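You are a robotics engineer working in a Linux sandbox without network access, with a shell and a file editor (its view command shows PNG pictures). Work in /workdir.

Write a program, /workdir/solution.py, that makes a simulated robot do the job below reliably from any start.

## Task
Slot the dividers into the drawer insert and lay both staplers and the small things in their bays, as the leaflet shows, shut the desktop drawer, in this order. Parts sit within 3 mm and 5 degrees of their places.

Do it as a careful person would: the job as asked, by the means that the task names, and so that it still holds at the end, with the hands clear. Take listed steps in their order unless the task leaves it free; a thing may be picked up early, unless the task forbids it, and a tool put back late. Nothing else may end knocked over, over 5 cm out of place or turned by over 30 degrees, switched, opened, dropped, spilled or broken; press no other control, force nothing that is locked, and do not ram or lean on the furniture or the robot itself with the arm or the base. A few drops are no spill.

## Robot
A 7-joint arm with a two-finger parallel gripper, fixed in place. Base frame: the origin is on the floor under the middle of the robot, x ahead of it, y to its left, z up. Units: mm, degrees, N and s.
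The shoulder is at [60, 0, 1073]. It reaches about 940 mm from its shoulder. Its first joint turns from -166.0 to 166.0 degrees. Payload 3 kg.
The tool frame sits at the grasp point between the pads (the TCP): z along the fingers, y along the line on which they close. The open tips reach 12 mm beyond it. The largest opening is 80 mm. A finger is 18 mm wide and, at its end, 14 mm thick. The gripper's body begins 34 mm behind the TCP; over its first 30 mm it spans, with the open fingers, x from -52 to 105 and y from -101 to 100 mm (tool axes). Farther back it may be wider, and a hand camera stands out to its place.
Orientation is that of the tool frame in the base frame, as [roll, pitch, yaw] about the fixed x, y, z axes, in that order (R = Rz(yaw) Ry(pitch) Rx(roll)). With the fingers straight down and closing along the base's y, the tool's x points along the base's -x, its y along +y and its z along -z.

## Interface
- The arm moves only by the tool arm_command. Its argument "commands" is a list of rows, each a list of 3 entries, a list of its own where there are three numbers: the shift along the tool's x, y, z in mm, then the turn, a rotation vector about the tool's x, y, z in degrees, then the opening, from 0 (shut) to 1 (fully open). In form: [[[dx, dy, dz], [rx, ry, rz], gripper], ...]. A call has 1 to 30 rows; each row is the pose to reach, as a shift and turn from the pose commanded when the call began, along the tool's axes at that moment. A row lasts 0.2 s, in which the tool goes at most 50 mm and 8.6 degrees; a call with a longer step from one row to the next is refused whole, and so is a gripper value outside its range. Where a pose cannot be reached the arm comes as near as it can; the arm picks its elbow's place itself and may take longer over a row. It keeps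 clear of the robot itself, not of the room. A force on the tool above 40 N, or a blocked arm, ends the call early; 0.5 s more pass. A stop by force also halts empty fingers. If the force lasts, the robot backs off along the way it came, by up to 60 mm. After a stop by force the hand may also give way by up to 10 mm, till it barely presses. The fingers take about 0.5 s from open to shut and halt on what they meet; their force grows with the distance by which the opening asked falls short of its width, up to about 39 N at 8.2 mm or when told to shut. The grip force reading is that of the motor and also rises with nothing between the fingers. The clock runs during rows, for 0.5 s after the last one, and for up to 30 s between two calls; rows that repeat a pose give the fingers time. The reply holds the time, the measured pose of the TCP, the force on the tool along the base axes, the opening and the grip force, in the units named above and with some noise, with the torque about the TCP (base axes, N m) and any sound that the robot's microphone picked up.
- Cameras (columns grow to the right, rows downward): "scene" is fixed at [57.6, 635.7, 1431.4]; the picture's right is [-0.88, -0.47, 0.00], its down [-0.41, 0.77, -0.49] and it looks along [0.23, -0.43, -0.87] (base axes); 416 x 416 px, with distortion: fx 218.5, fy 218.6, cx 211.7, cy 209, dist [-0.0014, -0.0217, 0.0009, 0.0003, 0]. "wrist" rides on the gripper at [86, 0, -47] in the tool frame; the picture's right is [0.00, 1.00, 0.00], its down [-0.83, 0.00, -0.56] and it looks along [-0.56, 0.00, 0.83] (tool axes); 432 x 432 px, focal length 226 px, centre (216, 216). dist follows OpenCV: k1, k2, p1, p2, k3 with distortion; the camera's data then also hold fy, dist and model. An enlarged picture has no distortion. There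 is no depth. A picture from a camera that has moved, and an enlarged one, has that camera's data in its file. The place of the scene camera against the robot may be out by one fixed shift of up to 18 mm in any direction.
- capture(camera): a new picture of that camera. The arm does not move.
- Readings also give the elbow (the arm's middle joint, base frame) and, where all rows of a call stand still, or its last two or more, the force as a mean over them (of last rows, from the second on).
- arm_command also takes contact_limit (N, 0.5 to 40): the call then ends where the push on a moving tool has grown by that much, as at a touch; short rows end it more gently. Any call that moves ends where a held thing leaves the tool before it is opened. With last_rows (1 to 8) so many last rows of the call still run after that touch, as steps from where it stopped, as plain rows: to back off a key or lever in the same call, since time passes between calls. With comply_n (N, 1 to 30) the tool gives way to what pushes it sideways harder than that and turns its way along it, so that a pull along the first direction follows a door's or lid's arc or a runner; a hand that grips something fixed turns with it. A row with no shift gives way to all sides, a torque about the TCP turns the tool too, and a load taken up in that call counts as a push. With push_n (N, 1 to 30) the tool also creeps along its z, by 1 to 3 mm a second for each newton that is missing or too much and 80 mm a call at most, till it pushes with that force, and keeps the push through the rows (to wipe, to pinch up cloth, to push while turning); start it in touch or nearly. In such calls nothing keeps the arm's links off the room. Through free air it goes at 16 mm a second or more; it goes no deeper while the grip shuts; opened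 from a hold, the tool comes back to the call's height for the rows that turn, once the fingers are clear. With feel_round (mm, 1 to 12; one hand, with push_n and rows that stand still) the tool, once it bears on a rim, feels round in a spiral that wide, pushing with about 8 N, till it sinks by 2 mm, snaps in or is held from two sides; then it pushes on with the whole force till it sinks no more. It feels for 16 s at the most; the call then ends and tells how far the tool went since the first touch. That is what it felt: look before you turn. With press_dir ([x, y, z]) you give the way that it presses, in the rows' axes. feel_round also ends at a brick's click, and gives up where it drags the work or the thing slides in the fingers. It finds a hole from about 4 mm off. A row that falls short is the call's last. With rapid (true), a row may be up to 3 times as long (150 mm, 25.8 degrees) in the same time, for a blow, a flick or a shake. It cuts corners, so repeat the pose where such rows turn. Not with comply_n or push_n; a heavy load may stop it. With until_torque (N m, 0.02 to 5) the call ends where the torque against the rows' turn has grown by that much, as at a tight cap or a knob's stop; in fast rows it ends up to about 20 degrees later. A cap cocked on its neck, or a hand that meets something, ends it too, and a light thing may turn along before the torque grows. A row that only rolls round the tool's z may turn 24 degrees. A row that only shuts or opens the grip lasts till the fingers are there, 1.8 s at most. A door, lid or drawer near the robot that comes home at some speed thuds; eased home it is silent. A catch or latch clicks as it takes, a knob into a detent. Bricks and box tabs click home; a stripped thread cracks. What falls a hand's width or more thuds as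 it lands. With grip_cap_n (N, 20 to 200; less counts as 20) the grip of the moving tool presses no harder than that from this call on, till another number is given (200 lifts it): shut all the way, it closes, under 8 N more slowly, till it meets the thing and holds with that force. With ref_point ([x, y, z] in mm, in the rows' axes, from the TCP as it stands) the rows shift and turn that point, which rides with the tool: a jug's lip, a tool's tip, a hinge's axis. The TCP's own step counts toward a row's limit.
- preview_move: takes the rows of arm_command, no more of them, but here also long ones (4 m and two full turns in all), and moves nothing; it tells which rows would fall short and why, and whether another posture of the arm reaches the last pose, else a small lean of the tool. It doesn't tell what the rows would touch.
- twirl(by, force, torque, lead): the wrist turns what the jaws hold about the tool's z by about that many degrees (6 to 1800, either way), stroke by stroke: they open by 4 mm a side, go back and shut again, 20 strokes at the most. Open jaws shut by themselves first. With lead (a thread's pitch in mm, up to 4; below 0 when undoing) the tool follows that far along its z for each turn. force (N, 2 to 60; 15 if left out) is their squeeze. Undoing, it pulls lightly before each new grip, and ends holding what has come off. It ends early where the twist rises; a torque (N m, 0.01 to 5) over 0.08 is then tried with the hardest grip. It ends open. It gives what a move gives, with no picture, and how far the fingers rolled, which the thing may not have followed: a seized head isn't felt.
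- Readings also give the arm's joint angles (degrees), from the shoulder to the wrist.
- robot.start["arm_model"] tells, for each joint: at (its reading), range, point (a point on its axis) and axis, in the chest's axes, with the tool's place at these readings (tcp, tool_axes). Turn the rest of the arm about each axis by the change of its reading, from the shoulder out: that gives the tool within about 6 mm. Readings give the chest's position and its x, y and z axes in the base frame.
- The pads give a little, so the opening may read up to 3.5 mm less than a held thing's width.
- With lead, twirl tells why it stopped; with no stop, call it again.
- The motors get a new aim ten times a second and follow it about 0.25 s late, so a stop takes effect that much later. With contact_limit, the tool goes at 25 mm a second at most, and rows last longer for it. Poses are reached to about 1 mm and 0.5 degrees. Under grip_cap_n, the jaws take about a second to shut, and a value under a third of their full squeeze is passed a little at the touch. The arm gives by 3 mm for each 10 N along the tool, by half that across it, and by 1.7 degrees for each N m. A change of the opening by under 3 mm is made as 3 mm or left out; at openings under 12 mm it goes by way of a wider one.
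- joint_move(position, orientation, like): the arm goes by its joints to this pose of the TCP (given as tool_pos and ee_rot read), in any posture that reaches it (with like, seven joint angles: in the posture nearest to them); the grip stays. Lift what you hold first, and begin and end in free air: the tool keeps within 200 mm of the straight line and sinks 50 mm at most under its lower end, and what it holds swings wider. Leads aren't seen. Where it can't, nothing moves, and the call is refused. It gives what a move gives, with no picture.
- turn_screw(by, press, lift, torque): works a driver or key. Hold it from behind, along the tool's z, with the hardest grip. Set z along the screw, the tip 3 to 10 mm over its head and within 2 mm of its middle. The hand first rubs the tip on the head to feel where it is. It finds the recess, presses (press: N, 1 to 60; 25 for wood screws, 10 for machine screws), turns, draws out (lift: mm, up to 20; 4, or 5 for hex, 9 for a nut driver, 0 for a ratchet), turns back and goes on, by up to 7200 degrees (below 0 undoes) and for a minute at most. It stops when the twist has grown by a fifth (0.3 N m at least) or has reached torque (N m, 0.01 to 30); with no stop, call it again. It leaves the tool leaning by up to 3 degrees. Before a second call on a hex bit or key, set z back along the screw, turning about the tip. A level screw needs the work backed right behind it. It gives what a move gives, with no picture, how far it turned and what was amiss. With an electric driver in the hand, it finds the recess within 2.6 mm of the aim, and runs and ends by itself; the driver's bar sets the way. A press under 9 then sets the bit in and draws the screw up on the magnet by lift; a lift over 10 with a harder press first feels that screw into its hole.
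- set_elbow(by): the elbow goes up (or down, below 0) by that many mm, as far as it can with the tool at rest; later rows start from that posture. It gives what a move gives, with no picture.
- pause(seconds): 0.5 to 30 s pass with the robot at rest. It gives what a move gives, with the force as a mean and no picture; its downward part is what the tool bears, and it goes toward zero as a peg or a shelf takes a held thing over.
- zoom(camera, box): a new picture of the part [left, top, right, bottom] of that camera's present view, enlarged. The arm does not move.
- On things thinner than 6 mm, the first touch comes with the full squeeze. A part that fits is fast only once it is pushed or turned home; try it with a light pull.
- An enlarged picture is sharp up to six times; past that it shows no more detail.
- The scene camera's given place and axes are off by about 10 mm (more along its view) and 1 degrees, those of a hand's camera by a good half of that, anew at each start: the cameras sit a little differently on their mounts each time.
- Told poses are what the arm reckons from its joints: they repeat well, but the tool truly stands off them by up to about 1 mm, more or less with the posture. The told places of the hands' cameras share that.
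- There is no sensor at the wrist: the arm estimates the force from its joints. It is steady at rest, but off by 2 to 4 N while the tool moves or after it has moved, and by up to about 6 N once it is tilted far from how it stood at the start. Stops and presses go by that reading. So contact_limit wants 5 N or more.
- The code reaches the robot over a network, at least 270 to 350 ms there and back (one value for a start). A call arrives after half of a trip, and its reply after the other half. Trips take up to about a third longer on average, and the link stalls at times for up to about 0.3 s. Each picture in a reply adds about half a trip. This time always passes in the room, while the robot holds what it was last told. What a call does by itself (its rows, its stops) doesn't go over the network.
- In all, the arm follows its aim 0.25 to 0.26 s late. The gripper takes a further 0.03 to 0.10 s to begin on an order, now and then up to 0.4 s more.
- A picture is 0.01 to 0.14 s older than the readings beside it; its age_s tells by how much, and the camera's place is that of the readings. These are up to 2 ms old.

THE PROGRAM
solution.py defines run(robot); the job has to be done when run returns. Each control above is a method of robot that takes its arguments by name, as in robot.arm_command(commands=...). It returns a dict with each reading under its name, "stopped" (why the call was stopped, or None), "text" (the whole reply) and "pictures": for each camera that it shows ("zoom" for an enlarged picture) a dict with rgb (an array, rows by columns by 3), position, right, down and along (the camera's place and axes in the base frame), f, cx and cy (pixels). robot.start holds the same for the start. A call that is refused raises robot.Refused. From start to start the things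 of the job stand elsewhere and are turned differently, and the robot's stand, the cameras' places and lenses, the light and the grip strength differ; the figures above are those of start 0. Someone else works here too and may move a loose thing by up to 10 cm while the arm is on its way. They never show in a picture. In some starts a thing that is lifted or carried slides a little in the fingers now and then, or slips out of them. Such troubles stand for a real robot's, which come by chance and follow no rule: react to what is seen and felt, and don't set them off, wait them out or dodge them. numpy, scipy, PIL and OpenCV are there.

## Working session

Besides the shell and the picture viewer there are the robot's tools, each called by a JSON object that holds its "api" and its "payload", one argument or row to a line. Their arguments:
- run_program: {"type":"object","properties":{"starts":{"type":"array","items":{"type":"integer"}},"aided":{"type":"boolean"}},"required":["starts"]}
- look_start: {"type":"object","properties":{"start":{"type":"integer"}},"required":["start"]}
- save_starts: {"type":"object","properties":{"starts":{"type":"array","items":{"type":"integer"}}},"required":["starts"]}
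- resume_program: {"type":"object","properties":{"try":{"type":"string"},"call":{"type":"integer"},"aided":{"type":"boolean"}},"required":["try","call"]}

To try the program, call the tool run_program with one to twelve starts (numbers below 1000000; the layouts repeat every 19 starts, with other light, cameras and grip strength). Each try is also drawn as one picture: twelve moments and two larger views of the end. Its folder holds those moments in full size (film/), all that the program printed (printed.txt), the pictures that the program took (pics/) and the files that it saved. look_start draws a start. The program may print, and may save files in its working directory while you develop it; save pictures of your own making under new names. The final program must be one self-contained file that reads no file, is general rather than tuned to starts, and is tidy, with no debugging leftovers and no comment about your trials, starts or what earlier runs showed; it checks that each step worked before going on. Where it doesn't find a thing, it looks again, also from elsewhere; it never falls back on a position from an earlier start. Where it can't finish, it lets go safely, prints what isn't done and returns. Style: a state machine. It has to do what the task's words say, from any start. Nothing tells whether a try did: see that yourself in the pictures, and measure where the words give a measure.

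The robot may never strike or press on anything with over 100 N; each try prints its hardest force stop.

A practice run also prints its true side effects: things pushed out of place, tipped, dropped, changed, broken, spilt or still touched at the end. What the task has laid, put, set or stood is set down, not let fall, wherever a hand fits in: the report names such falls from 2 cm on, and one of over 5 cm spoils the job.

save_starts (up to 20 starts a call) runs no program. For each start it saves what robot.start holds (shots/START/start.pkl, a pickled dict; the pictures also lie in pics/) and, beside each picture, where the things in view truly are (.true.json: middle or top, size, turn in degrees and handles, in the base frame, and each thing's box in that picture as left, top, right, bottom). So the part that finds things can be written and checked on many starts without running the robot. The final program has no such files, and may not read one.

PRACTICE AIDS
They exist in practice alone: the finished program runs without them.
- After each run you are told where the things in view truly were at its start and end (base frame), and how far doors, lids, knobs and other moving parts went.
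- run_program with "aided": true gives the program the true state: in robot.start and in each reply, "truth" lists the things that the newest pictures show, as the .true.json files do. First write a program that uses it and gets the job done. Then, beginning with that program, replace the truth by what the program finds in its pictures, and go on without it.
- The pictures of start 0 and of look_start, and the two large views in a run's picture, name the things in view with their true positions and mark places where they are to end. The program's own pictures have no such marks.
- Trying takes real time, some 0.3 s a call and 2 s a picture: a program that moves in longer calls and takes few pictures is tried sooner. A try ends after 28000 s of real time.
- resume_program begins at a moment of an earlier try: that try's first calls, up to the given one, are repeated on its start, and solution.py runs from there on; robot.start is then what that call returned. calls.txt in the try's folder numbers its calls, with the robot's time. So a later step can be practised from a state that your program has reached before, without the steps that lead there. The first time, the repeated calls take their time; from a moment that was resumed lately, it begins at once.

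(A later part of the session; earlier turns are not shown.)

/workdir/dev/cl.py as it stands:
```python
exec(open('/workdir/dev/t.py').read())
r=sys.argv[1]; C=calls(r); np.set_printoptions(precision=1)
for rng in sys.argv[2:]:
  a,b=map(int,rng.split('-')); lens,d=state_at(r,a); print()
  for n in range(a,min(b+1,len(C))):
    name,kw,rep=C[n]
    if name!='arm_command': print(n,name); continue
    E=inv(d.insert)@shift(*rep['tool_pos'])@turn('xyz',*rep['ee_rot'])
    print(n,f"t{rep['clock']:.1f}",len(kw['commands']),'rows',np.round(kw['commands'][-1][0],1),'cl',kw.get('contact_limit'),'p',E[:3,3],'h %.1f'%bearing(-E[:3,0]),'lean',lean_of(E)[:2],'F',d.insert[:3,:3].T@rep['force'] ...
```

```bash
cd /workdir && sed -n 112,136p runs/030_start90/log.txt | cut -c1-210; python3 dev/cl.py 030_start90 164-180 | cut -c1-150
```

```text
      plan_parking ok (8.2s)
   carry final False tcp in part [  6. -78.   0.] depth 8.0 open 52.0 w 36.0 lean 0 -> 0 spin 95 -> -130 drop 4
[141 t299 cpu35] TAKE second plain divider
   hold [  5.6 -78.3   0. ] w 35.0 F [-0.7  1.2  0.7]
[148 t328 cpu35] LAY second plain divider
   let go at [  0.1 100.1 850.8] F [-0.1  1.5  1.1] w 35.0
[154 t346 cpu35] CHECK second plain divider
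   insert [ 0.2 -0.4  0. ] yaw 0.0 tilt 0.0 | TRUE [  0.1  -0.5 776. ] yaw -0.1 tilt 0 [759.0, 793.0]
[157 t351 cpu36] FIND second plain divider
      fit_divider notched divider support 0.98 n 395 (0.1s)
      fit_divider short divider support 1.00 n 281 (0.0s)
      fit_divider second plain divider support 0.83 n 497 (0.1s)
   seen [  0.6  99.6 846. ] yaw 90.1 tilt 90.0 | TRUE [  1.1  99.2 846. ] yaw 89.9 tilt 90 [844.0, 848.0] misfit [119.2 120. ]
[169 t377 cpu36] PLAN second plain divider
      plan_fitting ok (1.4s)
   carry final True tcp in part [ 0.  -8.8 14.2] depth 16.0 open 33.6 w 4.0 lean 50 -> 20 spin 25 -> -47 drop 0
[169 t377 cpu38] TAKE second plain divider
  >> 175 stopped in row 1: the force on the tool passed its limit at 89 N (the readings are from after the st
TAKE (second plain divider): the fingers closed to 0.0 mm instead of 4 mm
   hold [ 0.  -8.8 14.2] w 0.0 F [-3.5 -0.9  0.7]
[175 t394 cpu38] RECOVER second plain divider
[176 t396 cpu38] CHECK second plain divider
   insert [0.3 0.3 0. ] yaw 0.0 tilt 0.0 | TRUE [  0.9   0.3 776. ] yaw -0.1 tilt 0 [759.0, 793.0]
[181 t404 cpu39] FIND second plain divider
      fit_divider notched divider support 0.99 n 394 (0.1s)

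164 t369.2 14 rows [ 272.6 -134.6  -41.1] cl None p [  35.7   88.6 1013.8] h 161.5 lean [-0.  -0.1] F [-0.7  0.7 -0.1] w 80.0 
165 zoom
166 t373.0 12 rows [-21.7  34.1  -0. ] cl None p [   4.5   63.3 1013.9] h 96.2 lean [0.1 0.1] F [-1.4 -0.3  1.4] w 80.0 
167 zoom
168 t377.1 12 rows [-21.6  34.1   0. ] cl None p [ -32.1   81.1 1013.4] h 31.0 lean [ 0.1 -0.1] F [-0.7  0.   0.5] w 80.0 
169 zoom
170 t383.9 19 rows [  99.4 -128.    88.2] cl None p [-51.3 -79.9 926.1] h 160.3 lean [ 0.1 -0.3] F [-1.7  0.9  1. ] w 33.9 
171 t386.5 9 rows [   0.1 -158.6    0.1] cl None p [  3.3  69.3 926. ] h 160.1 lean [ 46.9 -17. ] F [-2.6  1.5 -1.4] w 33.9 
172 t388.5 5 rows [ 0.  36.1 30.2] cl None p [  3.4  68.9 878.1] h 160.1 lean [ 47.  -17.1] F [-2.9  0.9  0.9] w 33.9 
173 t389.9 3 rows [-0.   8.8  7.4] cl 8.0 p [  3.6  69.3 866.9] h 160.1 lean [ 47.  -17.1] F [-2.4  1.4 -1.9] w 33.9 
174 t392.4 8 rows [ 0. -0. 28.] cl 8.0 p [ 10.4  88.5 848.9] h 160.1 lean [ 46.9 -17. ] F [-1.7  0.4 -1.4] w 33.9 
175 t393.9 2 rows [0. 0. 0.] cl None p [  9.8  85.6 852.5] h 160.2 lean [ 47.2 -16.9] F [-2.6 -0.3  4.1] w 0.0 stopped in row 1: the force on the tool
176 t396.4 8 rows [  0.   0. -30.] cl None p [  2.3  63.8 871.1] h 160.1 lean [ 47.  -17.1] F [-3.3  2.3 -2.2] w 0.0 
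177 t398.1 4 rows [  0.  -43.8 -36.8] cl None p [  1.6  63.5 927.9] h 160.2 lean [ 46.9 -16.9] F [-3.   0.4 -0.9] w 0.0 
178 t400.8 9 rows [  -0.3  101.1 -116.7] cl None p [-50.3 -80.9 926.1] h 160.1 lean [-0.1  0. ] F [-0.7 -0.1  1.2] w 80.0 
179 t404.5 14 rows [  11.2 -118.3   -7.1] cl None p [ -0.2  26.5 932.6] h 89.9 lean [-14.9   0. ] F [-1.2  0.8  0.1] w 80.0 
180 zoom
```

```bash
cd /workdir && ls && wc -l src/*.py && ls runs | tail -20
```

```text
__pycache__
dev
pics
runs
shots
solution.py
src
start0
tmp
  135 src/10_geometry.py
  163 src/20_model.py
  520 src/30_vision.py
  179 src/40_arm.py
  279 src/45_looking.py
  281 src/50_planning.py
  325 src/60_job.py
 1882 total
029_start76
029_start77
029_start78
029_start79
029_start80
029_start81
029_start82
029_start83
029_start84
029_start85
029_start86
029_start87
030_start88
030_start89
030_start90
030_start91
030_start92
030_start93
030_start94
030_start95
```

```bash
cd /workdir && cat src/40_arm.py
```

```text
# ---------------------------------------------------------------------------------------
# Moving
# ---------------------------------------------------------------------------------------

SHOULDER = np.array([60.0, 0.0, 1073.0])
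WRIST, CRUISE = 207.0, 870.0
CAMERA = shift(86.2, 0, -46.5) @ turn("YZ", -34.3, 90)


class Setback(Exception):
    """A step did not work out; the message says what was seen or felt."""


def azimuth(points):
    return bearing(points - SHOULDER)


def spin_of(frames):
    """How far the hand is turned about its own axis from the middle of the last joint's range."""
    x, z = frames[..., :3, 0], frames[..., :3, 2]
    upright = x + x[..., 2:] / (1 + 1e-9 - z[..., 2:]) * (z - UP)
    return wrap(bearing(-upright) - azimuth(frames[..., :3, 3]) - 40)


def lean(tools):
    return angle_between(-UP, tools[..., :3, 2])


def lean_of(tool):
    return unit(np.cross(-UP, tool[:3, 2])) * lean(tool)


def upright(tool):
    """The pose at the same height in which the hand hangs straight under the wrist."""
    return twist([*apply(tool, (0, 0, -WRIST))[:2], tool[2, 3], *-lean_of(tool)]) @ pose(tool[:3, :3])


def within_reach(frames):
    """Whether the arm reaches these tool poses without coming near its own body."""
    z = frames[..., :3, 2]
    wrist = frames[..., :3, 3] - WRIST * z - SHOULDER
    along = (wrist * z).sum(-1)
    across = np.sqrt(np.maximum((wrist ** 2).sum(-1) - along ** 2, 0))
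    corners = apply(frames, [(106, 0, -60), (0, 103, -70), (0, -103, -70), (0, 0, -260)])
    clear = norm((corners - SHOULDER)[..., :2], axis=-1).min(-1) > 215
    outward = (z * unit(wrist * (1, 1, 0))).sum(-1)
    return (np.hypot(along, across - 88) < 708) & clear & (abs(spin_of(frames)) < 160) & (outward < 0.66)


def route(start, goal, step, swing):
    """Poses along the straight line, turning the way that the last joint allows, eased at both ends."""
    first, last = (np.r_[f[:3, 3], lean_of(f), spin_of(f) + azimuth(f[:3, 3]) + 40] for f in (start, goal))
    change = last - first
    count = max(1, math.ceil(max(norm(change[:3]) / step, (norm(change[3:6]) + abs(change[6])) / swing)))
    shares = np.r_[0.4, np.ones(count - 1), 0.45, 0.15] if count > 1 and step > 5 else np.ones(count)
    return [twist(row[:6]) @ down(row[6]) for row in first + np.outer(np.cumsum(shares) / shares.sum(), change)]


class Arm:
    """Drives the robot by absolute poses.

    aim is the pose that it was last told; load has the box of what it holds, in the tool frame.
    """

    def __init__(self, robot):
        self.robot, self.lens = robot, Lens()
        self.read(robot.start)
        self.aim, self.opening, self.landings = self.pose, self.width, 1
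        self.load, self.held_width, self.lost = NO_BOXES, 0.0, False

    def read(self, reply):
        self.reply, self.width = reply, reply["width"]
        self.pose = shift(*reply["tool_pos"]) @ turn("xyz", *reply["ee_rot"])
        self.force = np.array(reply.get("mean force", reply["force"]))

    def send(self, poses, **options):
        steps = inv(self.aim) @ np.array(poses)
        rows = [[step[:3, 3].round(3).tolist(), rotvec(step).round(4).tolist(), self.opening / 80]
                for step in steps]
        self.read(self.robot.arm_command(commands=rows, **options))
        self.aim = poses[-1]

    def move(self, goal, step=40.0, swing=8.0, settle=0, touch=None, bearing_on=False):
        """Go to goal. With touch (N), stop at a contact and tell whether there was one."""
        start = self.aim
        turning = norm(rotvec(inv(start) @ goal)) > 0.2
        poses = route(start, goal if turning else pose(start[:3, :3], goal[:3, 3]), step, swing)
        poses += poses[-1:] * settle
        for chunk in np.array_split(poses, math.ceil(len(poses) / 22)):
            self.send(chunk, **({"contact_limit": touch} if touch else {}))
            if self.reply["stopped"] or "out of reach" in self.reply["text"]:
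                return self.stopped(start, turning, touch)
            self.check_hold()
        if not touch and not bearing_on:
            error = inv(self.aim) @ self.pose
            self.landings = 1 if norm(error[:3, 3]) > 2 else min(self.landings + 1, 8)
            self.aim = self.aim @ twist(np.r_[error[:3, 3], rotvec(error) * turning] / self.landings)
        return False

    def travel(self, goal, opening=80.0):
        """Go to goal over the top of all that is on the desk; empty fingers change their opening up there.

        A hand that leans far is set upright for the way, so that the wrist does not turn over.
        """
        opening = 0.0 if self.held_width else opening
        stops = [self.aim, *(upright(end) for end in (self.aim, goal) if lean(end) > 27), goal]
        poses = np.array([self.aim] + [on for leg in zip(stops, stops[1:]) for on in route(*leg, 40, 8)])
        boxes = np.concatenate([hand_boxes(max(self.width, opening)), self.load])
        height = CRUISE + (poses[:, 2, 3] - bottoms(poses[:, None] @ boxes).min(1)).max()
        for stop in stops:
            raised = shift(z=max(height - stop[2, 3], 0)) @ stop
            if min(norm(raised - self.aim), norm(raised - goal)) > 3:
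                self.move(raised, 30)
            self.opening = opening
        self.move(goal, 30, settle=1)

    def unwind(self, goal):
        """If the wrist has turned over, go up and by the joints to goal in the usual posture."""
        if abs(self.reply["joint angles"][4]) > 115:
            self.send(route(self.aim, shift(z=max(goal[2, 3] - self.aim[2, 3], 0)) @ self.aim, 20, 8))
            self.read(self.robot.joint_move(
                position=goal[:3, 3].tolist(), like=[float(azimuth(goal[:3, 3])), 0, 0, 120, 0, 60, -45],
                orientation=Rotation.from_matrix(goal[:3, :3]).as_euler("xyz", degrees=True).tolist()))
            self.aim, self.landings = self.pose, 0
            self.check_hold()

    def draw_back(self, goal):
        """Get out of a tight spot; an arm that is stretched to its limit comes in a little as well."""
        inward = unit((SHOULDER - goal[:3, 3]) * (1, 1, 0))
        stretched = "stretched" in self.reply["text"] and self.pose[2, 3] > CRUISE
        self.move(shift(*inward * 40 * stretched) @ goal, 6, bearing_on=True)

    def creep(self, goal, step=5.0, touch=8.0):
        """Go to goal through what should be free air."""
        if self.move(goal, step, 2.0, touch=touch):
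            raise Setback("something was in the way")

    def approach(self, goal, opening):
        """Travel to above goal, and come down with care where things may stand."""
        margin = RIM + 30 - bottoms(goal @ hand_boxes(opening)).min()
        self.travel(shift(z=max(margin, 0.0)) @ goal, opening)
        if margin > 0:
            self.creep(goal)

    def stopped(self, start, turning, touch):
        reason, self.landings = self.reply["stopped"] or "out of reach", 0
        if touch and "as much as was asked" in reason:
            way = unit(self.aim[:3, 3] - start[:3, 3])
            reached = start[:3, 3] + way * (way @ (self.pose[:3, 3] - start[:3, 3]))
            self.aim = pose((self.pose if turning else start)[:3, :3], reached)
            self.check_hold()
            return True
        self.aim = self.pose
        self.check_hold()
        raise Setback(f"the arm stopped: {reason}")

    def check_hold(self):
        if self.held_width and (self.width < 0.4 * self.held_width or "left the tool" in self.reply["text"]):
            self.load, self.held_width, self.lost = NO_BOXES, 0.0, True
            raise Setback("it left the fingers")

    def set_fingers(self, opening, **options):
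        self.opening, self.load, self.held_width = float(np.clip(opening, 0, 80)), NO_BOXES, 0.0
        self.send([self.aim] * 2, **options)

    def view(self, target=None, radius=0.0):
        """A picture of the wrist camera; enlarged to the given ball if there is one."""
        if target is None:
            picture = self.robot.capture(camera="wrist")["pictures"]["wrist"]
        else:
            local = apply(inv(self.pose @ CAMERA @ self.lens.mount), target)
            half = int(np.clip(226 * radius / local[2], 36, 215))
            left, top = (np.clip(216 + 226 * local[:2] / local[2], half, 432 - half) - half).astype(int).tolist()
            frame = [left, top, left + 2 * half, top + 2 * half]
            picture = self.robot.zoom(camera="wrist", box=frame)["pictures"]["zoom"]
        hand = hand_boxes(self.width)[:-1] + np.diag([1.0, 0.5, 1.0, 0.0])
        return View(picture, self.lens, self.pose @ np.concatenate([hand, self.load]))
```

```bash
cd /workdir && cat src/50_planning.py
```

```text
# ---------------------------------------------------------------------------------------
# Planning
# ---------------------------------------------------------------------------------------

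DEPTHS = (1.5, 3, 6, 8, 10, 13, 16, 20, 25)
OFFSETS = (0, 6, -6, 14, -14, 28, -28, 44, -44, 60, -60, 78, -78)
DROPS = (0, 2, 4, 6, 8, 10, 12, 15, 18, 21, 25, 30)
LET_GO = 2.5


@dataclass
class Carry:
    """Close the fingers at grip, lift at clear and open them at release; hold is the part in the tool frame."""
    grip: np.ndarray
    hold: np.ndarray
    target: np.ndarray
    drop: float
    opening: float
    span: float
    width: float
    depth: float
    final: bool = True
    clear: np.ndarray = None

    @property
    def release(self):
        return shift(z=self.drop) @ self.target @ inv(self.hold)

    def go_lowest(self, obstacles):
        """Let go as low as the hand has room for, now that the hold is known."""
        drops = np.arange(DROPS[-1] + 1.0)
        room = clearance(shift(z=drops) @ self.target @ inv(self.hold), self.width + LET_GO, obstacles)
        self.drop = min(drops[room > 0], default=self.drop)


@dataclass
class Stroke:
    """Move the fingertips from start by each change of the path: bearing on the part, or behind it."""
    start: np.ndarray
    path: np.ndarray
    opening: float
    on_top: bool


def usable(tools, most_lean=56):
    return (lean(tools) < most_lean) & within_reach(tools)


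def clearance(tools, openings, obstacles):
    """The room round the hand at each pose; its body is kept a little farther off than its fingers."""
    boxes = hand_boxes(0) + np.reshape(openings, (-1, 1, 1, 1)) * (hand_boxes(1) - hand_boxes(0))
    room = gaps(tools[:, None] @ boxes, obstacles)
    return np.minimum(room[:, :8].min(1), room[:, 8:].min(1) - 2.5)


def pinch_grips(part, pinch):
    """Grips with the fingers closing on one line: tool poses, holds, widths, spans, depths, merits.

    The hand swings about that line and may be canted against it; the part then turns to lie
    flat on the pads as they close.
    """
    length, width, _ = part.size[abs(pinch[:3, :3]).argmax(0)]
    thin = part.kind == "divider"
    cants = range(-50, 51, 10) if width < 6 else range(-20, 21, 5)
    ways = rows(*combinations(range(0, 360, 5), (0, 180), cants))
    ways = ways[lean(part.pose @ pinch @ turn("YZX", *ways.T)) < 51]
    offsets = [offset for offset in OFFSETS if abs(offset) <= (length / 2 - 11 if thin else 0.12 * length)]
    way, offset = combinations(np.arange(len(ways)), offsets)
    middles = pinch @ shift(offset) @ turn("YZ", *ways[way, :2].T)
    normals = part.mesh[:, 2]
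    heights = (part.mesh[:, 0] * normals).sum(1) - middles[:, :3, 3] @ normals.T
    slopes = -middles[:, :3, 2] @ normals.T
    entries = np.where(slopes > 0.05, heights / np.maximum(slopes, 0.05), np.inf).min(1)

    k, depth = combinations(np.arange(len(middles)), DEPTHS)
    entry, cant = entries[k], ways[way[k], 2]
    sine, cosine = np.sin(np.radians(abs(cant))), np.cos(np.radians(cant))
    extra = np.minimum(depth + width / 2 * sine, 2 * entry * cosine) * sine / cosine
    bite = depth - width / 2 * sine
    skin = middles[k] @ shift(z=-entry)
    tools = part.pose @ skin @ turn("x", cant) @ shift(0, np.sign(cant) * extra / 2, depth - TIP)
    holds = inv(skin @ shift(z=depth - TIP))
    merit = (10 * np.minimum(bite / np.clip(entry, 7, 25), 1) - 0.05 * depth - 0.12 * abs(cant)
             - (0.04 if thin else 0.15) * abs(offset[k]) - 0.04 * lean(tools))
    span = width * cosine + extra
    keep = (bite > 0.45 * entry) & (span < 76) & (extra < 18) & usable(tools)
    for failed in part.failed_grips:
        merit -= 3 * (norm(tools - failed, axis=1) @ (0, 0, 60, 1) < 20)
    return [column[keep] for column in (tools, holds, np.full(len(k), width), span, depth, merit)]


def drawn_clear(part, desk, grip):
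    """The nearest tool pose, level with grip, from which the held part can be lifted, or None."""
    if desk.liftable(part, part.pose, -1):
        return grip
    distance, heading, angle = combinations(range(0, 101, 10), range(0, 360, 30), range(-40, 41, 8))
    body, obstacles = shift(z=2) @ part.pose @ block(*np.maximum(part.size - 4, 2)), desk.obstacles(part)
    good = True
    for share in (0.5, 1):
        changes = (shift(*grip[:2, 3]) @ turn("z", heading) @ shift(share * distance)
                   @ turn("z", share * angle - heading) @ shift(*-grip[:2, 3]))
        good &= gaps(changes @ body, obstacles) > min(gaps(body, obstacles), 0) - 1
    good &= desk.liftable(part, changes @ part.pose, 4) & usable(changes @ grip)
    good[good] = clearance(shift(z=1) @ changes[good] @ grip, min(part.size), obstacles) > 0
    return (changes @ grip)[np.where(good, distance + abs(angle), np.inf).argmin()] if good.any() else None


def plan_carry(part, desk, targets, costs, most_drop, most_lean=56, hold_test=None):
    """The best way to take the part where it lies and set it down at one of the targets, or None."""
    columns = [np.concatenate(group) for group in zip(*(pinch_grips(part, pinch) for pinch in part.pinches))]
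    tools, holds, widths, spans, depths, merits = columns
    best, best_score, obstacles = None, -np.inf, desk.obstacles(part)
    order = np.argsort(-merits)
    for batch in np.array_split(order, len(order) // 150 + 1):
        if not len(batch) or merits[batch[0]] - costs.min() < best_score:
            break
        pairs = usable(targets @ inv(holds[batch])[:, None], most_lean)
        keep = pairs.any(1) & (True if hold_test is None else hold_test(holds[batch]))
        batch, pairs = batch[keep], pairs[keep]
        openings = np.minimum(spans[batch] + np.array([[16], [8], [3]]), 80)
        rooms = np.array([clearance(tools[batch], opening, obstacles) for opening in openings])
        rooms[:, rooms[-1] < -0.5] = -1
        ease = np.where(rooms > 0, np.minimum(rooms, 4) + np.minimum(openings - spans[batch], 12) / 3 - 8, -np.inf)
        own = gaps(tools[batch, None] @ hand_boxes(0)[8:], [part.pose @ part.box]).min(1) > 3
        grip, target = np.nonzero(pairs & (own & np.isfinite(ease.max(0)))[:, None])
        scores = merits[batch[grip]] + 0.5 * ease.max(0)[grip] - costs[target]
        for drop in [drop for drop in DROPS if drop <= most_drop]:
            hopeful = scores - 0.4 * drop > best_score
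            grip, target, scores = grip[hopeful], target[hopeful], scores[hopeful]
            if not len(grip):
                break
            releases = shift(z=drop) @ targets[target] @ inv(holds[batch[grip]])
            room = clearance(releases, widths[batch[grip]] + LET_GO, obstacles)
            totals = np.where(room > 0, scores - 0.4 * drop - 0.02 * lean(releases), -np.inf)
            i = totals.argmax()
            if totals[i] > best_score:
                k, opening = batch[grip[i]], openings[ease[:, grip[i]].argmax(), grip[i]]
                best = Carry(tools[k], holds[k], targets[target[i]], drop, opening, spans[k], widths[k], depths[k])
                best_score = totals[i]
    clear = best and drawn_clear(part, desk, best.grip)
    return None if clear is None else replace(best, clear=clear)


def plan_fitting(part, desk):
    """Carry the part straight to its place."""
    def end_in_view(holds):
        corners = apply(holds, CUBE * part.size / 2) - CAMERA[:3, 3]
        return (corners[..., 0] < 0.08 * corners[..., 2] - 10).all(1)

    target = desk.target(part)
    if part.kind == "divider":
        plan = plan_carry(part, desk, target @ part.twins, np.zeros(len(part.twins)), 12, 22, end_in_view)
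        return plan and replace(plan, hold=plan.hold @ inv(plan.target) @ target, target=target)
    twin, tilt = combinations(np.arange(len(part.twins)), (0, -8) if part.kind == "tape" else (0,))
    return plan_carry(part, desk, target @ turn("x", tilt) @ part.twins[twin], 0.05 * abs(tilt), 30)


def plan_parking(part, desk):
    """Set the part down on the drawer unit so that it can be taken in a better way.

    A divider is stood there, or laid with its top edge over the unit's front; a thing as upright as can be.
    """
    if part.kind == "divider":
        twins = np.concatenate([part.twins, turn("z", [180])])
        places = shift(0, (125, 101), UNIT_TOP + np.array([18, 2])) @ turn("zx", 90, (0, 90))
        targets, costs = (desk.unit @ places[:, None] @ twins).reshape(-1, 4, 4), np.repeat((0.0, 12.0), len(twins))
    else:
        tilts = [(0, 0)] + [tilt for a in (15, -15, 30, -30, 90, -90) for tilt in ((a, 0), (0, a))
                            if abs(a) < angle_between(UP, part.pose[:3, 2]) - 30]
        k, yaw = combinations(np.arange(len(tilts)), range(0, 360, 30))
        tilts = np.array(tilts)[k]
        frames = turn("z", yaw) @ pose(part.place[:3, :3]) @ turn("xy", *tilts.T)
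        depth = abs(frames[:, 1, :3]) @ part.size / 2
        targets = desk.unit @ shift(0, 125 + 0.4 * depth, UNIT_TOP - lowest(part, frames)) @ frames
        costs = 0.15 * abs(tilts).sum(1) + 0.01 * abs(wrap(yaw))
    plan = plan_carry(part, desk, targets, costs, 8)
    return plan and replace(plan, final=False)


def fingertips(point, headings, opening):
    """Tool poses, upright or leaning, that put the lowest edge of the fingertips level with point."""
    frames = down(*combinations(headings, (0, 10, -10, 22, -22, 38, -38), (0, 10, -10, 20, -20))) @ shift(z=-TIP)
    return shift(*point[:2], point[2] - bottoms(frames[:, None] @ hand_boxes(opening)[:2]).min(1)) @ frames


def best_stroke(starts, path, opening, obstacles, on_top):
    """The most upright of the start poses with which the hand gets farthest along the path."""
    rooms, reach = np.full(len(starts), 4.0), 0
    for change in (np.eye(4), *path):
        room = np.where(usable(change @ starts), np.minimum(clearance(change @ starts, opening, obstacles), rooms), 0)
        if room.max() <= 0:
            break
        starts, rooms, reach = starts[room > 0], room[room > 0], reach + 1
    merit = rooms - 0.3 * lean(starts) - 0.005 * abs(spin_of(starts))
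    return Stroke(starts[merit.argmax()], path[:reach - 1], opening, on_top) if reach > 1 else None


def plan_drag(part, desk):
    """Bear on top of a part that lies nearly right: press a divider home, slide a thing to its place."""
    target = desk.target(part)
    frame = max(part.pose @ part.twins, key=lambda twin: np.trace(inv(target) @ twin))
    error = inv(target) @ frame
    yaw = 0.0 if part.kind == "tape" else bearing(error[:3, 0])
    if part.kind == "divider":
        close, change = norm(error[:2, 3]) < 1.5 and error[2, 3] < 18 and abs(yaw) < 2, np.eye(4)
    else:
        close = norm(error[:2, 3]) < 28 and error[2, 3] < 4 and abs(yaw) < 40
        change = shift(*target[:2, 3]) @ turn("z", -yaw) @ shift(*-frame[:2, 3])
    if not close or angle_between(UP, frame[:3, 2]) > 10:
        return None
    opening = max(part.size[0] - 32, 0.0)
    top = apply(frame, (0, 0, part.size[2] / 2))
    starts = fingertips(top, bearing(frame[:3, 0]) + np.arange(0, 360, 15), opening)
    return best_stroke(starts, change[None], opening, desk.obstacles(part), True)


def footprint(part):
    """A level frame in the part's middle with x along its longest extent, and its half sizes in that frame."""
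    spans = (part.pose @ part.box)[:3, :3]
    level = shift(*part.pose[:3, 3]) @ turn("z", bearing(spans[:, norm(spans[:2], axis=0).argmax()]))
    return level, abs(level[:3, :3].T @ spans).sum(1)


def way_out(part, desk, point, moves):
    """The shortest path to where the hand can straddle the part, with room above the point where it is touched.

    The point and the moves that make up the path are given in the footprint's frame.
    """
    (level, half), obstacles = footprint(part), desk.obstacles(part)
    body = np.array([inv(level) @ shift(z=2) @ part.pose @ block(*np.maximum(part.size - 8, 2)),
                     shift(*point) @ box(-32, 32, -32, 32, 60, 200)])
    places, spares, cell = ((0, 0.8, -0.8), (4, 22), 7) if part.kind == "divider" else ((0,), (2, 6), 2.8)
    along, heading = combinations(places, (0, 180))
    grips = shift(along * half[0], 0, TIP) @ down(heading)
    least = np.minimum(gaps(level @ body, obstacles), 0) - (1, 4)
    chains, seen = [[level]], set()
    while chains and len(chains[0]) < 30:
        fresh = {(*(end[:2, 3] // cell), bearing(end[:3, 0]) // 7): chain + [end]
                 for chain in chains for end in chain[-1] @ moves}
        chains = [chain for key, chain in fresh.items() if key not in seen]
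        seen.update(fresh)
        ends = np.array([chain[-1] for chain in chains]).reshape(-1, 4, 4)
        free = (gaps(ends[:, None] @ body, obstacles) > least).all(1) & desk.holds(ends[:, :3, 3], 70)
        chains, tools = list(itertools.compress(chains, free)), (ends[free, None] @ grips).reshape(-1, 4, 4)
        room = usable(tools) * np.minimum(*(clearance(tools, 2 * half[1] + spare, obstacles) for spare in spares))
        if room.max(initial=0) > 1:
            path = np.array(chains[room.argmax() // len(grips)][1:]) @ inv(level)
            if drawn_clear(replace(part, pose=path[-1] @ part.pose), desk, tools[room.argmax()]) is not None:
                return path
    return None


def plan_shift(part, desk):
    """Move a part that leaves no room for the fingers the shortest way to where it can be taken.

    It is pushed from behind, or slid under the fingertips; borne on near one end, it swings round the other.
    """
    (level, half), obstacles = footprint(part), desk.obstacles(part)
    along, across = (16, 10) if part.kind == "divider" else (6, 4)
    steps = shift((along, -along, 0, 0), (0, 0, across, -across))
    top = UP * min(part.size / 2 / np.maximum(abs(part.pose[2, :3]), 0.01))
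    options = [(-unit(step[:3, 3]) * (half + 14) - 0.5 * UP, step[None]) for step in steps] + [(top, steps)]
    for end in (half[0], -half[0]) if part.kind == "divider" and abs(part.pose[2, 1]) < 0.05 else ():
        if gaps(level @ box(0.8 * end, end, -half[1] + 2, half[1] - 2, -half[2] - 2, -half[2]), obstacles) < 0:
            swings = shift(-end) @ turn("z", (7, -7)) @ shift(end)
            options.append((top + (0.8 * end, 0, 0), np.concatenate([steps, swings]) if half[2] < 4 else steps))
    strokes = []
    for point, moves in options:
        path, on_top = way_out(part, desk, point, moves), len(moves) > 1
        if path is not None:
            path = path if on_top else np.array([*path, path[0] @ path[-1]])
            headings = [heading for heading in range(0, 360, 10) if on_top or (heading + 10) % 90 <= 20]
            starts = fingertips(apply(level, point), bearing(level[:3, 0]) + np.array(headings), 0.0)
            stroke = best_stroke(starts, path, 0.0, obstacles, on_top)
            if stroke:
                repeats = sum(norm(stroke.start[:3, 3] - earlier) < 6 for earlier in part.touches)
                strokes.append((4 * len(path) - 3 * len(stroke.path) + 0.3 * len(moves) + 12 * repeats, stroke))
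    return min(strokes, key=lambda rated: rated[0])[1] if strokes else None
```

```bash
cd /workdir && cat src/60_job.py
```

```text
# ---------------------------------------------------------------------------------------
# The job, as a state machine: each state is a method that returns the next state.
# ---------------------------------------------------------------------------------------

MOST_ROUNDS, MOST_SETBACKS = 18, 35
SHUT_AT = 74.5  # y of the TCP in the unit's frame when the fingers bear on the shut drawer


class State(Enum):
    SURVEY = auto()
    CHOOSE = auto()
    FIND = auto()
    PLAN = auto()
    TAKE = auto()
    SQUARE = auto()
    SLOT = auto()
    LAY = auto()
    NUDGE = auto()
    CHECK = auto()
    REOPEN = auto()
    RECOVER = auto()
    REVIEW = auto()
    SHUT = auto()
    LEAVE = auto()
    DONE = auto()


class Job:
    def __init__(self, robot):
        self.robot, self.arm, self.desk = robot, Arm(robot), Desk()
        self.eyes = Eyes(self.arm, self.desk)
        self.part = self.action = None
        self.setbacks = self.misses = 0
        self.closing = self.closed = False

    def run(self):
        state = State.SURVEY
        while state is not State.DONE:
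            state = self.step(state)
        left = [f"the {part.name} is not in its place" for part in self.desk.parts if not part.placed]
        left += [] if self.closed else ["the drawer is not shut"]
        print("Not done: " + "; ".join(left) + "." if left else "All parts are in place and the drawer is shut.")

    def step(self, state):
        try:
            return getattr(self, state.name.lower())()
        except (Setback, self.robot.Refused, ValueError) as trouble:
            print(f"{state.name} ({self.part.name if self.part else 'drawer'}): {trouble}")
            self.setbacks += 1
            if state is State.LEAVE:
                return State.DONE
            return State.RECOVER if self.setbacks < MOST_SETBACKS else State.LEAVE

    def survey(self):
        self.eyes.survey()
        return State.CHOOSE

    def choose(self):
        """Take the parts by the leaflet's steps, but put off one that cannot be had just now.

        The short divider bears on the others, and the things need their bays, so these never go early.
        """
        waiting = [part for part in self.desk.parts if not part.placed]
        if not waiting:
            self.part = None
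            return State.REVIEW
        due = next(last for last in (3, 4, 6) if waiting[0].step <= last)
        ready = [part for part in waiting if part.step <= due and part.put_off < 3 and self.desk.vacant(part)]
        if not ready:
            return State.LEAVE
        self.part = min(ready, key=lambda part: (part.put_off, part.step))
        if self.part.kind != "divider":
            for part in waiting[::-1]:
                if part.pose is None and part is not self.part:
                    self.eyes.find(part)
        return State.FIND

    def put_off(self, reason):
        print(f"The {self.part.name} {reason}.")
        self.part.put_off += 1
        return State.CHOOSE

    def find(self):
        if not self.eyes.find(self.part):
            return self.put_off("is nowhere in sight")
        if not self.desk.fits(self.part):
            return State.PLAN
        self.part.placed, self.part.pose = True, self.desk.target(self.part)
        return State.CHOOSE

    def plan(self):
        part = self.part
        part.rounds += 1
        if part.rounds > MOST_ROUNDS:
            return self.put_off("does not get into its place")
        tall = part.kind in ("stapler", "remover")
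        planners = [plan_fitting, plan_drag] if tall or part.rounds % 3 == 1 else [plan_drag, plan_fitting]
        for planner in [plan_shift] * (len(part.failed_grips) == 3) + planners + [plan_parking, plan_shift]:
            self.action = planner(part, self.desk)
            if self.action:
                return State.TAKE if isinstance(self.action, Carry) else State.NUDGE
        return self.put_off("leaves no room for the fingers")

    def take(self):
        arm, part, carry = self.arm, self.part, self.action
        part.failed_grips.append(carry.grip)
        arm.approach(carry.grip @ shift(z=-carry.depth - 12), carry.opening)
        if carry.depth < 5:
            self.feel_down(carry.grip, 3.5)
        else:
            arm.creep(carry.grip, 4)
        arm.set_fingers(0, grip_cap_n=200 if part.kind in ("divider", "stapler") else 20)
        if not 0.85 * carry.width - 1.5 < arm.width < max(carry.width, carry.span) + 2.5:
            raise Setback(f"the fingers closed to {arm.width:.1f} mm instead of {carry.width:.0f} mm")
        if part.kind != "divider" and not self.eyes.still_there(part):
            raise Setback("it no longer lies where it was seen")
        missed = (inv(arm.pose) @ carry.grip)[:3, 3]
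        carry.hold = shift(missed[0], 0, missed[2]) @ carry.hold
        arm.load, arm.held_width, self.misses = (carry.hold @ part.box)[None], carry.width, 0
        self.desk.racked.pop(part, None)
        if carry.clear is not carry.grip:
            arm.move(shift(z=0.5) @ carry.clear @ inv(carry.grip) @ arm.aim, 4, 3, touch=10)
        arm.move(shift(z=25) @ arm.aim, 8, bearing_on=True)
        if arm.width > carry.width + 2.5:
            raise Setback("it hangs askew in the fingers")
        part.failed_grips.clear()
        return State.SQUARE if part.kind == "divider" and carry.final else State.LAY

    def feel_down(self, goal, beyond):
        """Go a little past goal; where the fingertips meet the surface, stay just clear of it."""
        arm = self.arm
        if arm.move(goal @ shift(z=beyond), 2, settle=2, touch=6):
            if (inv(arm.pose) @ goal)[2, 3] > 2.5:
                raise Setback("something was in the way")
            arm.move(shift(z=1) @ arm.aim, 2, settle=2, bearing_on=True)

    def square(self):
        """Stand the held divider on the unit's top: that levels it and tells how deep it hangs."""
        arm, carry = self.arm, self.action
        x, side = combinations((0, 40, -40), (90, -90))
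        stands = self.desk.unit @ shift(x, 112, UNIT_TOP + 18) @ turn("z", side)
        tools = stands @ inv(carry.hold)
        effort = abs(spin_of(tools) - spin_of(arm.aim)) + abs(spin_of(tools) - spin_of(carry.release)) + abs(x)
        tool = tools[np.where(within_reach(tools), effort, np.inf).argmin()]
        arm.travel(shift(z=36) @ tool)
        if not arm.move(shift(z=-20) @ tool, 2.5, settle=2, touch=12):
            raise Setback("the divider did not meet the unit's top")
        carry.hold = inv(tool) @ shift(z=tool[2, 3] - arm.pose[2, 3]) @ tool @ carry.hold
        return State.SLOT

    def slot(self):
        """Start the divider in one slot, lean it on that end, then bring the other end down."""
        arm, part, carry = self.arm, self.part, self.action
        crosses = part.size[1] < 2 * INNER_Y - 10
        tilt, started = (1.0, 33.5) if crosses else (3.0, 28.5)
        aside = (0.0, 0.7, -0.7)[self.misses % 3]
        self.misses += 1

        def at(along, height, angle):
            bottom = shift(aside, along, height - 18) @ turn("x", angle)
            return carry.target @ bottom @ shift(z=18) @ inv(carry.hold)

        self.sight_end(upright(at(0, CRUISE - FLOOR + 15, 0)), (34 if crosses else 80, -45, RIM - 10))
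        carry.go_lowest(self.desk.obstacles(part))
        arm.travel(at(2.5 if crosses else -4.5, started + 14, tilt))
        arm.move(at(2.5, started + 10, tilt), 10, settle=1)
        arm.creep(at(2.5, started, tilt), 3)
        arm.move(at(-1.5, started, tilt), 2, bearing_on=True)
        arm.creep(at(-1.5, started - 7, tilt), 2, 12)
        arm.creep(at(0, started - 10, 0), 2, 12)
        for rocking in ((), (2.5, -2.5, 0)):
            height = carry.drop + arm.pose[2, 3] - carry.release[2, 3]
            for along in rocking:
                arm.move(at(along, height - 2, 0), 1, bearing_on=True)
            arm.move(at(0, carry.drop or -1.5, 0), 3, settle=2, touch=10)
            if arm.pose[2, 3] - carry.release[2, 3] < 3:
                return self.let_go(12.0)
        raise Setback("the divider did not go down its slots")

    def sight_end(self, tool, backdrop):
        """Correct the hold by where the divider's near end shows against the insert's dark floor."""
        arm, carry = self.arm, self.action
        for _ in range(3):
            camera = apply(inv(carry.hold), CAMERA[:3, 3])
            end = np.sign(camera[1]) * self.part.size[1] / 2
            corner = (0, end, 18 * np.sign(abs(end) - abs(camera[1])))
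            eye, tip = apply(tool @ carry.hold, [camera, corner])
            behind = eye + (tip - eye) * (RIM - 10 - eye[2]) / (tip[2] - eye[2])
            arm.travel(shift(*apply(self.desk.insert, backdrop) - behind) @ tool)
            frame = arm.pose @ carry.hold
            slid = fit_held_end(arm.view(apply(frame, corner), 26), frame, end)
            if slid is None:
                break
            carry.hold = carry.hold @ shift(y=slid)
            if abs(slid) < 3:
                return
        raise Setback("the divider's end does not show where it should")

    def lay(self):
        arm, carry = self.arm, self.action
        if carry.drop:
            carry.go_lowest(self.desk.obstacles(self.part))
        rise = max(RIM + 28 - lowest(self.part, carry.release @ carry.hold), 25)
        arm.travel(shift(z=rise) @ carry.release)
        arm.move(shift(z=0 if carry.drop else -1.5 if carry.final else -12) @ carry.release, 3, settle=2, touch=7)
        if arm.pose[2, 3] - carry.release[2, 3] > 18:
            raise Setback("it met something on the way down")
        return self.let_go(arm.width + (3.2 if carry.final else 10.0))

    def let_go(self, opening):
        arm = self.arm
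        arm.set_fingers(opening)
        if arm.reply["grasp_force"] > 3:
            arm.set_fingers(arm.width + 3.2)
        self.part.pose = self.action.target
        arm.draw_back(arm.aim @ shift(z=-30))
        return State.CHECK

    def nudge(self):
        arm, stroke = self.arm, self.action
        self.part.touches.append(stroke.start[:3, 3])
        arm.approach(shift(z=10) @ stroke.start, stroke.opening)
        if not stroke.on_top:
            arm.creep(shift(z=3) @ stroke.start)
            self.feel_down(stroke.start, 0.0)
        elif arm.move(shift(z=-22) @ stroke.start, 2, settle=2, touch=12 if self.part.kind == "divider" else 6):
            arm.move(shift(z=-1) @ arm.aim, 2, bearing_on=True)
        else:
            raise Setback("the fingertips did not meet it")
        start = arm.aim
        for change in stroke.path:
            if arm.move(change @ start, 4, 3, settle=2 * (len(stroke.path) == 1), touch=12):
                break
        self.part.pose = arm.aim @ inv(start) @ self.part.pose
        self.part.failed_grips.clear()
        arm.draw_back(shift(z=30) @ arm.aim)
        return State.CHECK

    def check(self):
        self.eyes.track_insert()
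        pushed_in = (inv(self.desk.unit) @ self.desk.insert)[1, 3] > 4.5
        return State.REOPEN if pushed_in and self.setbacks < MOST_SETBACKS else State.FIND

    def reopen(self):
        """Draw a drawer that has slid in back out by the inside of its front."""
        arm = self.arm
        self.setbacks += 1
        arm.approach(self.desk.insert @ shift(0, -86, 835) @ down(90), 0.0)
        arm.move(self.desk.unit @ shift(0, -99, 835) @ down(90), 2, settle=2, touch=28)
        arm.move(arm.aim @ shift(-10), 5, bearing_on=True)
        return State.CHECK

    def recover(self):
        """Free the hand after a setback, then look at what has become of things."""
        arm, part = self.arm, self.part
        if self.desk.drawer is not None and "out of reach" in arm.reply["text"]:
            arm.unwind(self.desk.drawer @ shift(0, -60, 1030) @ down(130))
        if arm.held_width and part.kind == "divider" and 0 < self.misses < 3:
            arm.draw_back(shift(z=30) @ arm.aim)
            self.eyes.track_insert()
            self.action.target = self.desk.target(part)
            return State.SQUARE
        self.free_hand()
        if self.desk.insert is None:
            return State.SURVEY
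        return State.CHECK if part else State.SHUT if self.closing else State.CHOOSE

    def free_hand(self):
        """Set down on the drawer unit what is held, and draw the fingers back."""
        arm = self.arm
        if arm.held_width:
            arm.draw_back(shift(z=30) @ arm.aim)
            tool = self.desk.unit @ shift(0, 140) @ down(180)
            tool = shift(z=UNIT_TOP - bottoms(tool @ arm.load).min()) @ tool
            arm.travel(shift(z=36) @ tool)
            arm.move(shift(z=-30) @ tool, 2.5, touch=8)
        if arm.held_width or arm.lost:
            frame = arm.pose @ self.action.hold
            over_unit = gaps(shift(*frame[:2, 3], RIM) @ block(1, 1, 1), self.desk.unit @ UNIT_BOXES) < 0
            self.part.pose = shift(z=(UNIT_TOP if over_unit else BASE_TOP) - lowest(self.part, frame)) @ frame
        if arm.opening == 0 and arm.width > 1:
            arm.set_fingers(arm.width + 8)
        arm.lost = False
        arm.draw_back(arm.aim @ shift(z=-30))

    def review(self):
        """Look over the whole insert once more before the drawer is shut on it."""
        desk = self.desk
        self.eyes.track_insert()
        views = self.eyes.circle_round(apply(desk.insert, (0, 0, RIM)), 160)
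        for part in desk.parts:
            part.pose = self.eyes.confirm(part, views, desk.target(part))
            if part.pose is None or not desk.fits(part):
                part.pose = desk.target(part)
                part.placed = self.eyes.find(part) and desk.fits(part)
        return State.SHUT if all(part.placed for part in desk.parts) else State.CHOOSE

    def shut(self):
        """Push the drawer's front with the shut fingers, and ease it home."""
        arm = self.arm
        self.closing = True

        def at(y):
            return self.desk.unit @ shift(0, y, 830) @ down(90)

        arm.approach(at(-142), 0.0)
        arm.move(at(SHUT_AT - 16), 4, touch=28)
        arm.move(at(SHUT_AT + 8), 0.4, settle=2, touch=16)
        missing = SHUT_AT - (inv(self.desk.unit) @ arm.pose)[1, 3]
        if missing > 3.5:
            raise Setback(f"the drawer stopped {missing:.0f} mm short")
        if missing < -5:
            raise Setback("the fingers did not meet the drawer's front")
        self.closed = True
        arm.move(at(SHUT_AT - 20), 5, bearing_on=True)
        return State.LEAVE

    def leave(self):
        self.free_hand()
        self.arm.move(shift(z=max(1000 - self.arm.aim[2, 3], 0)) @ self.arm.aim)
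        return State.DONE


def run(robot):
    Job(robot).run()
```

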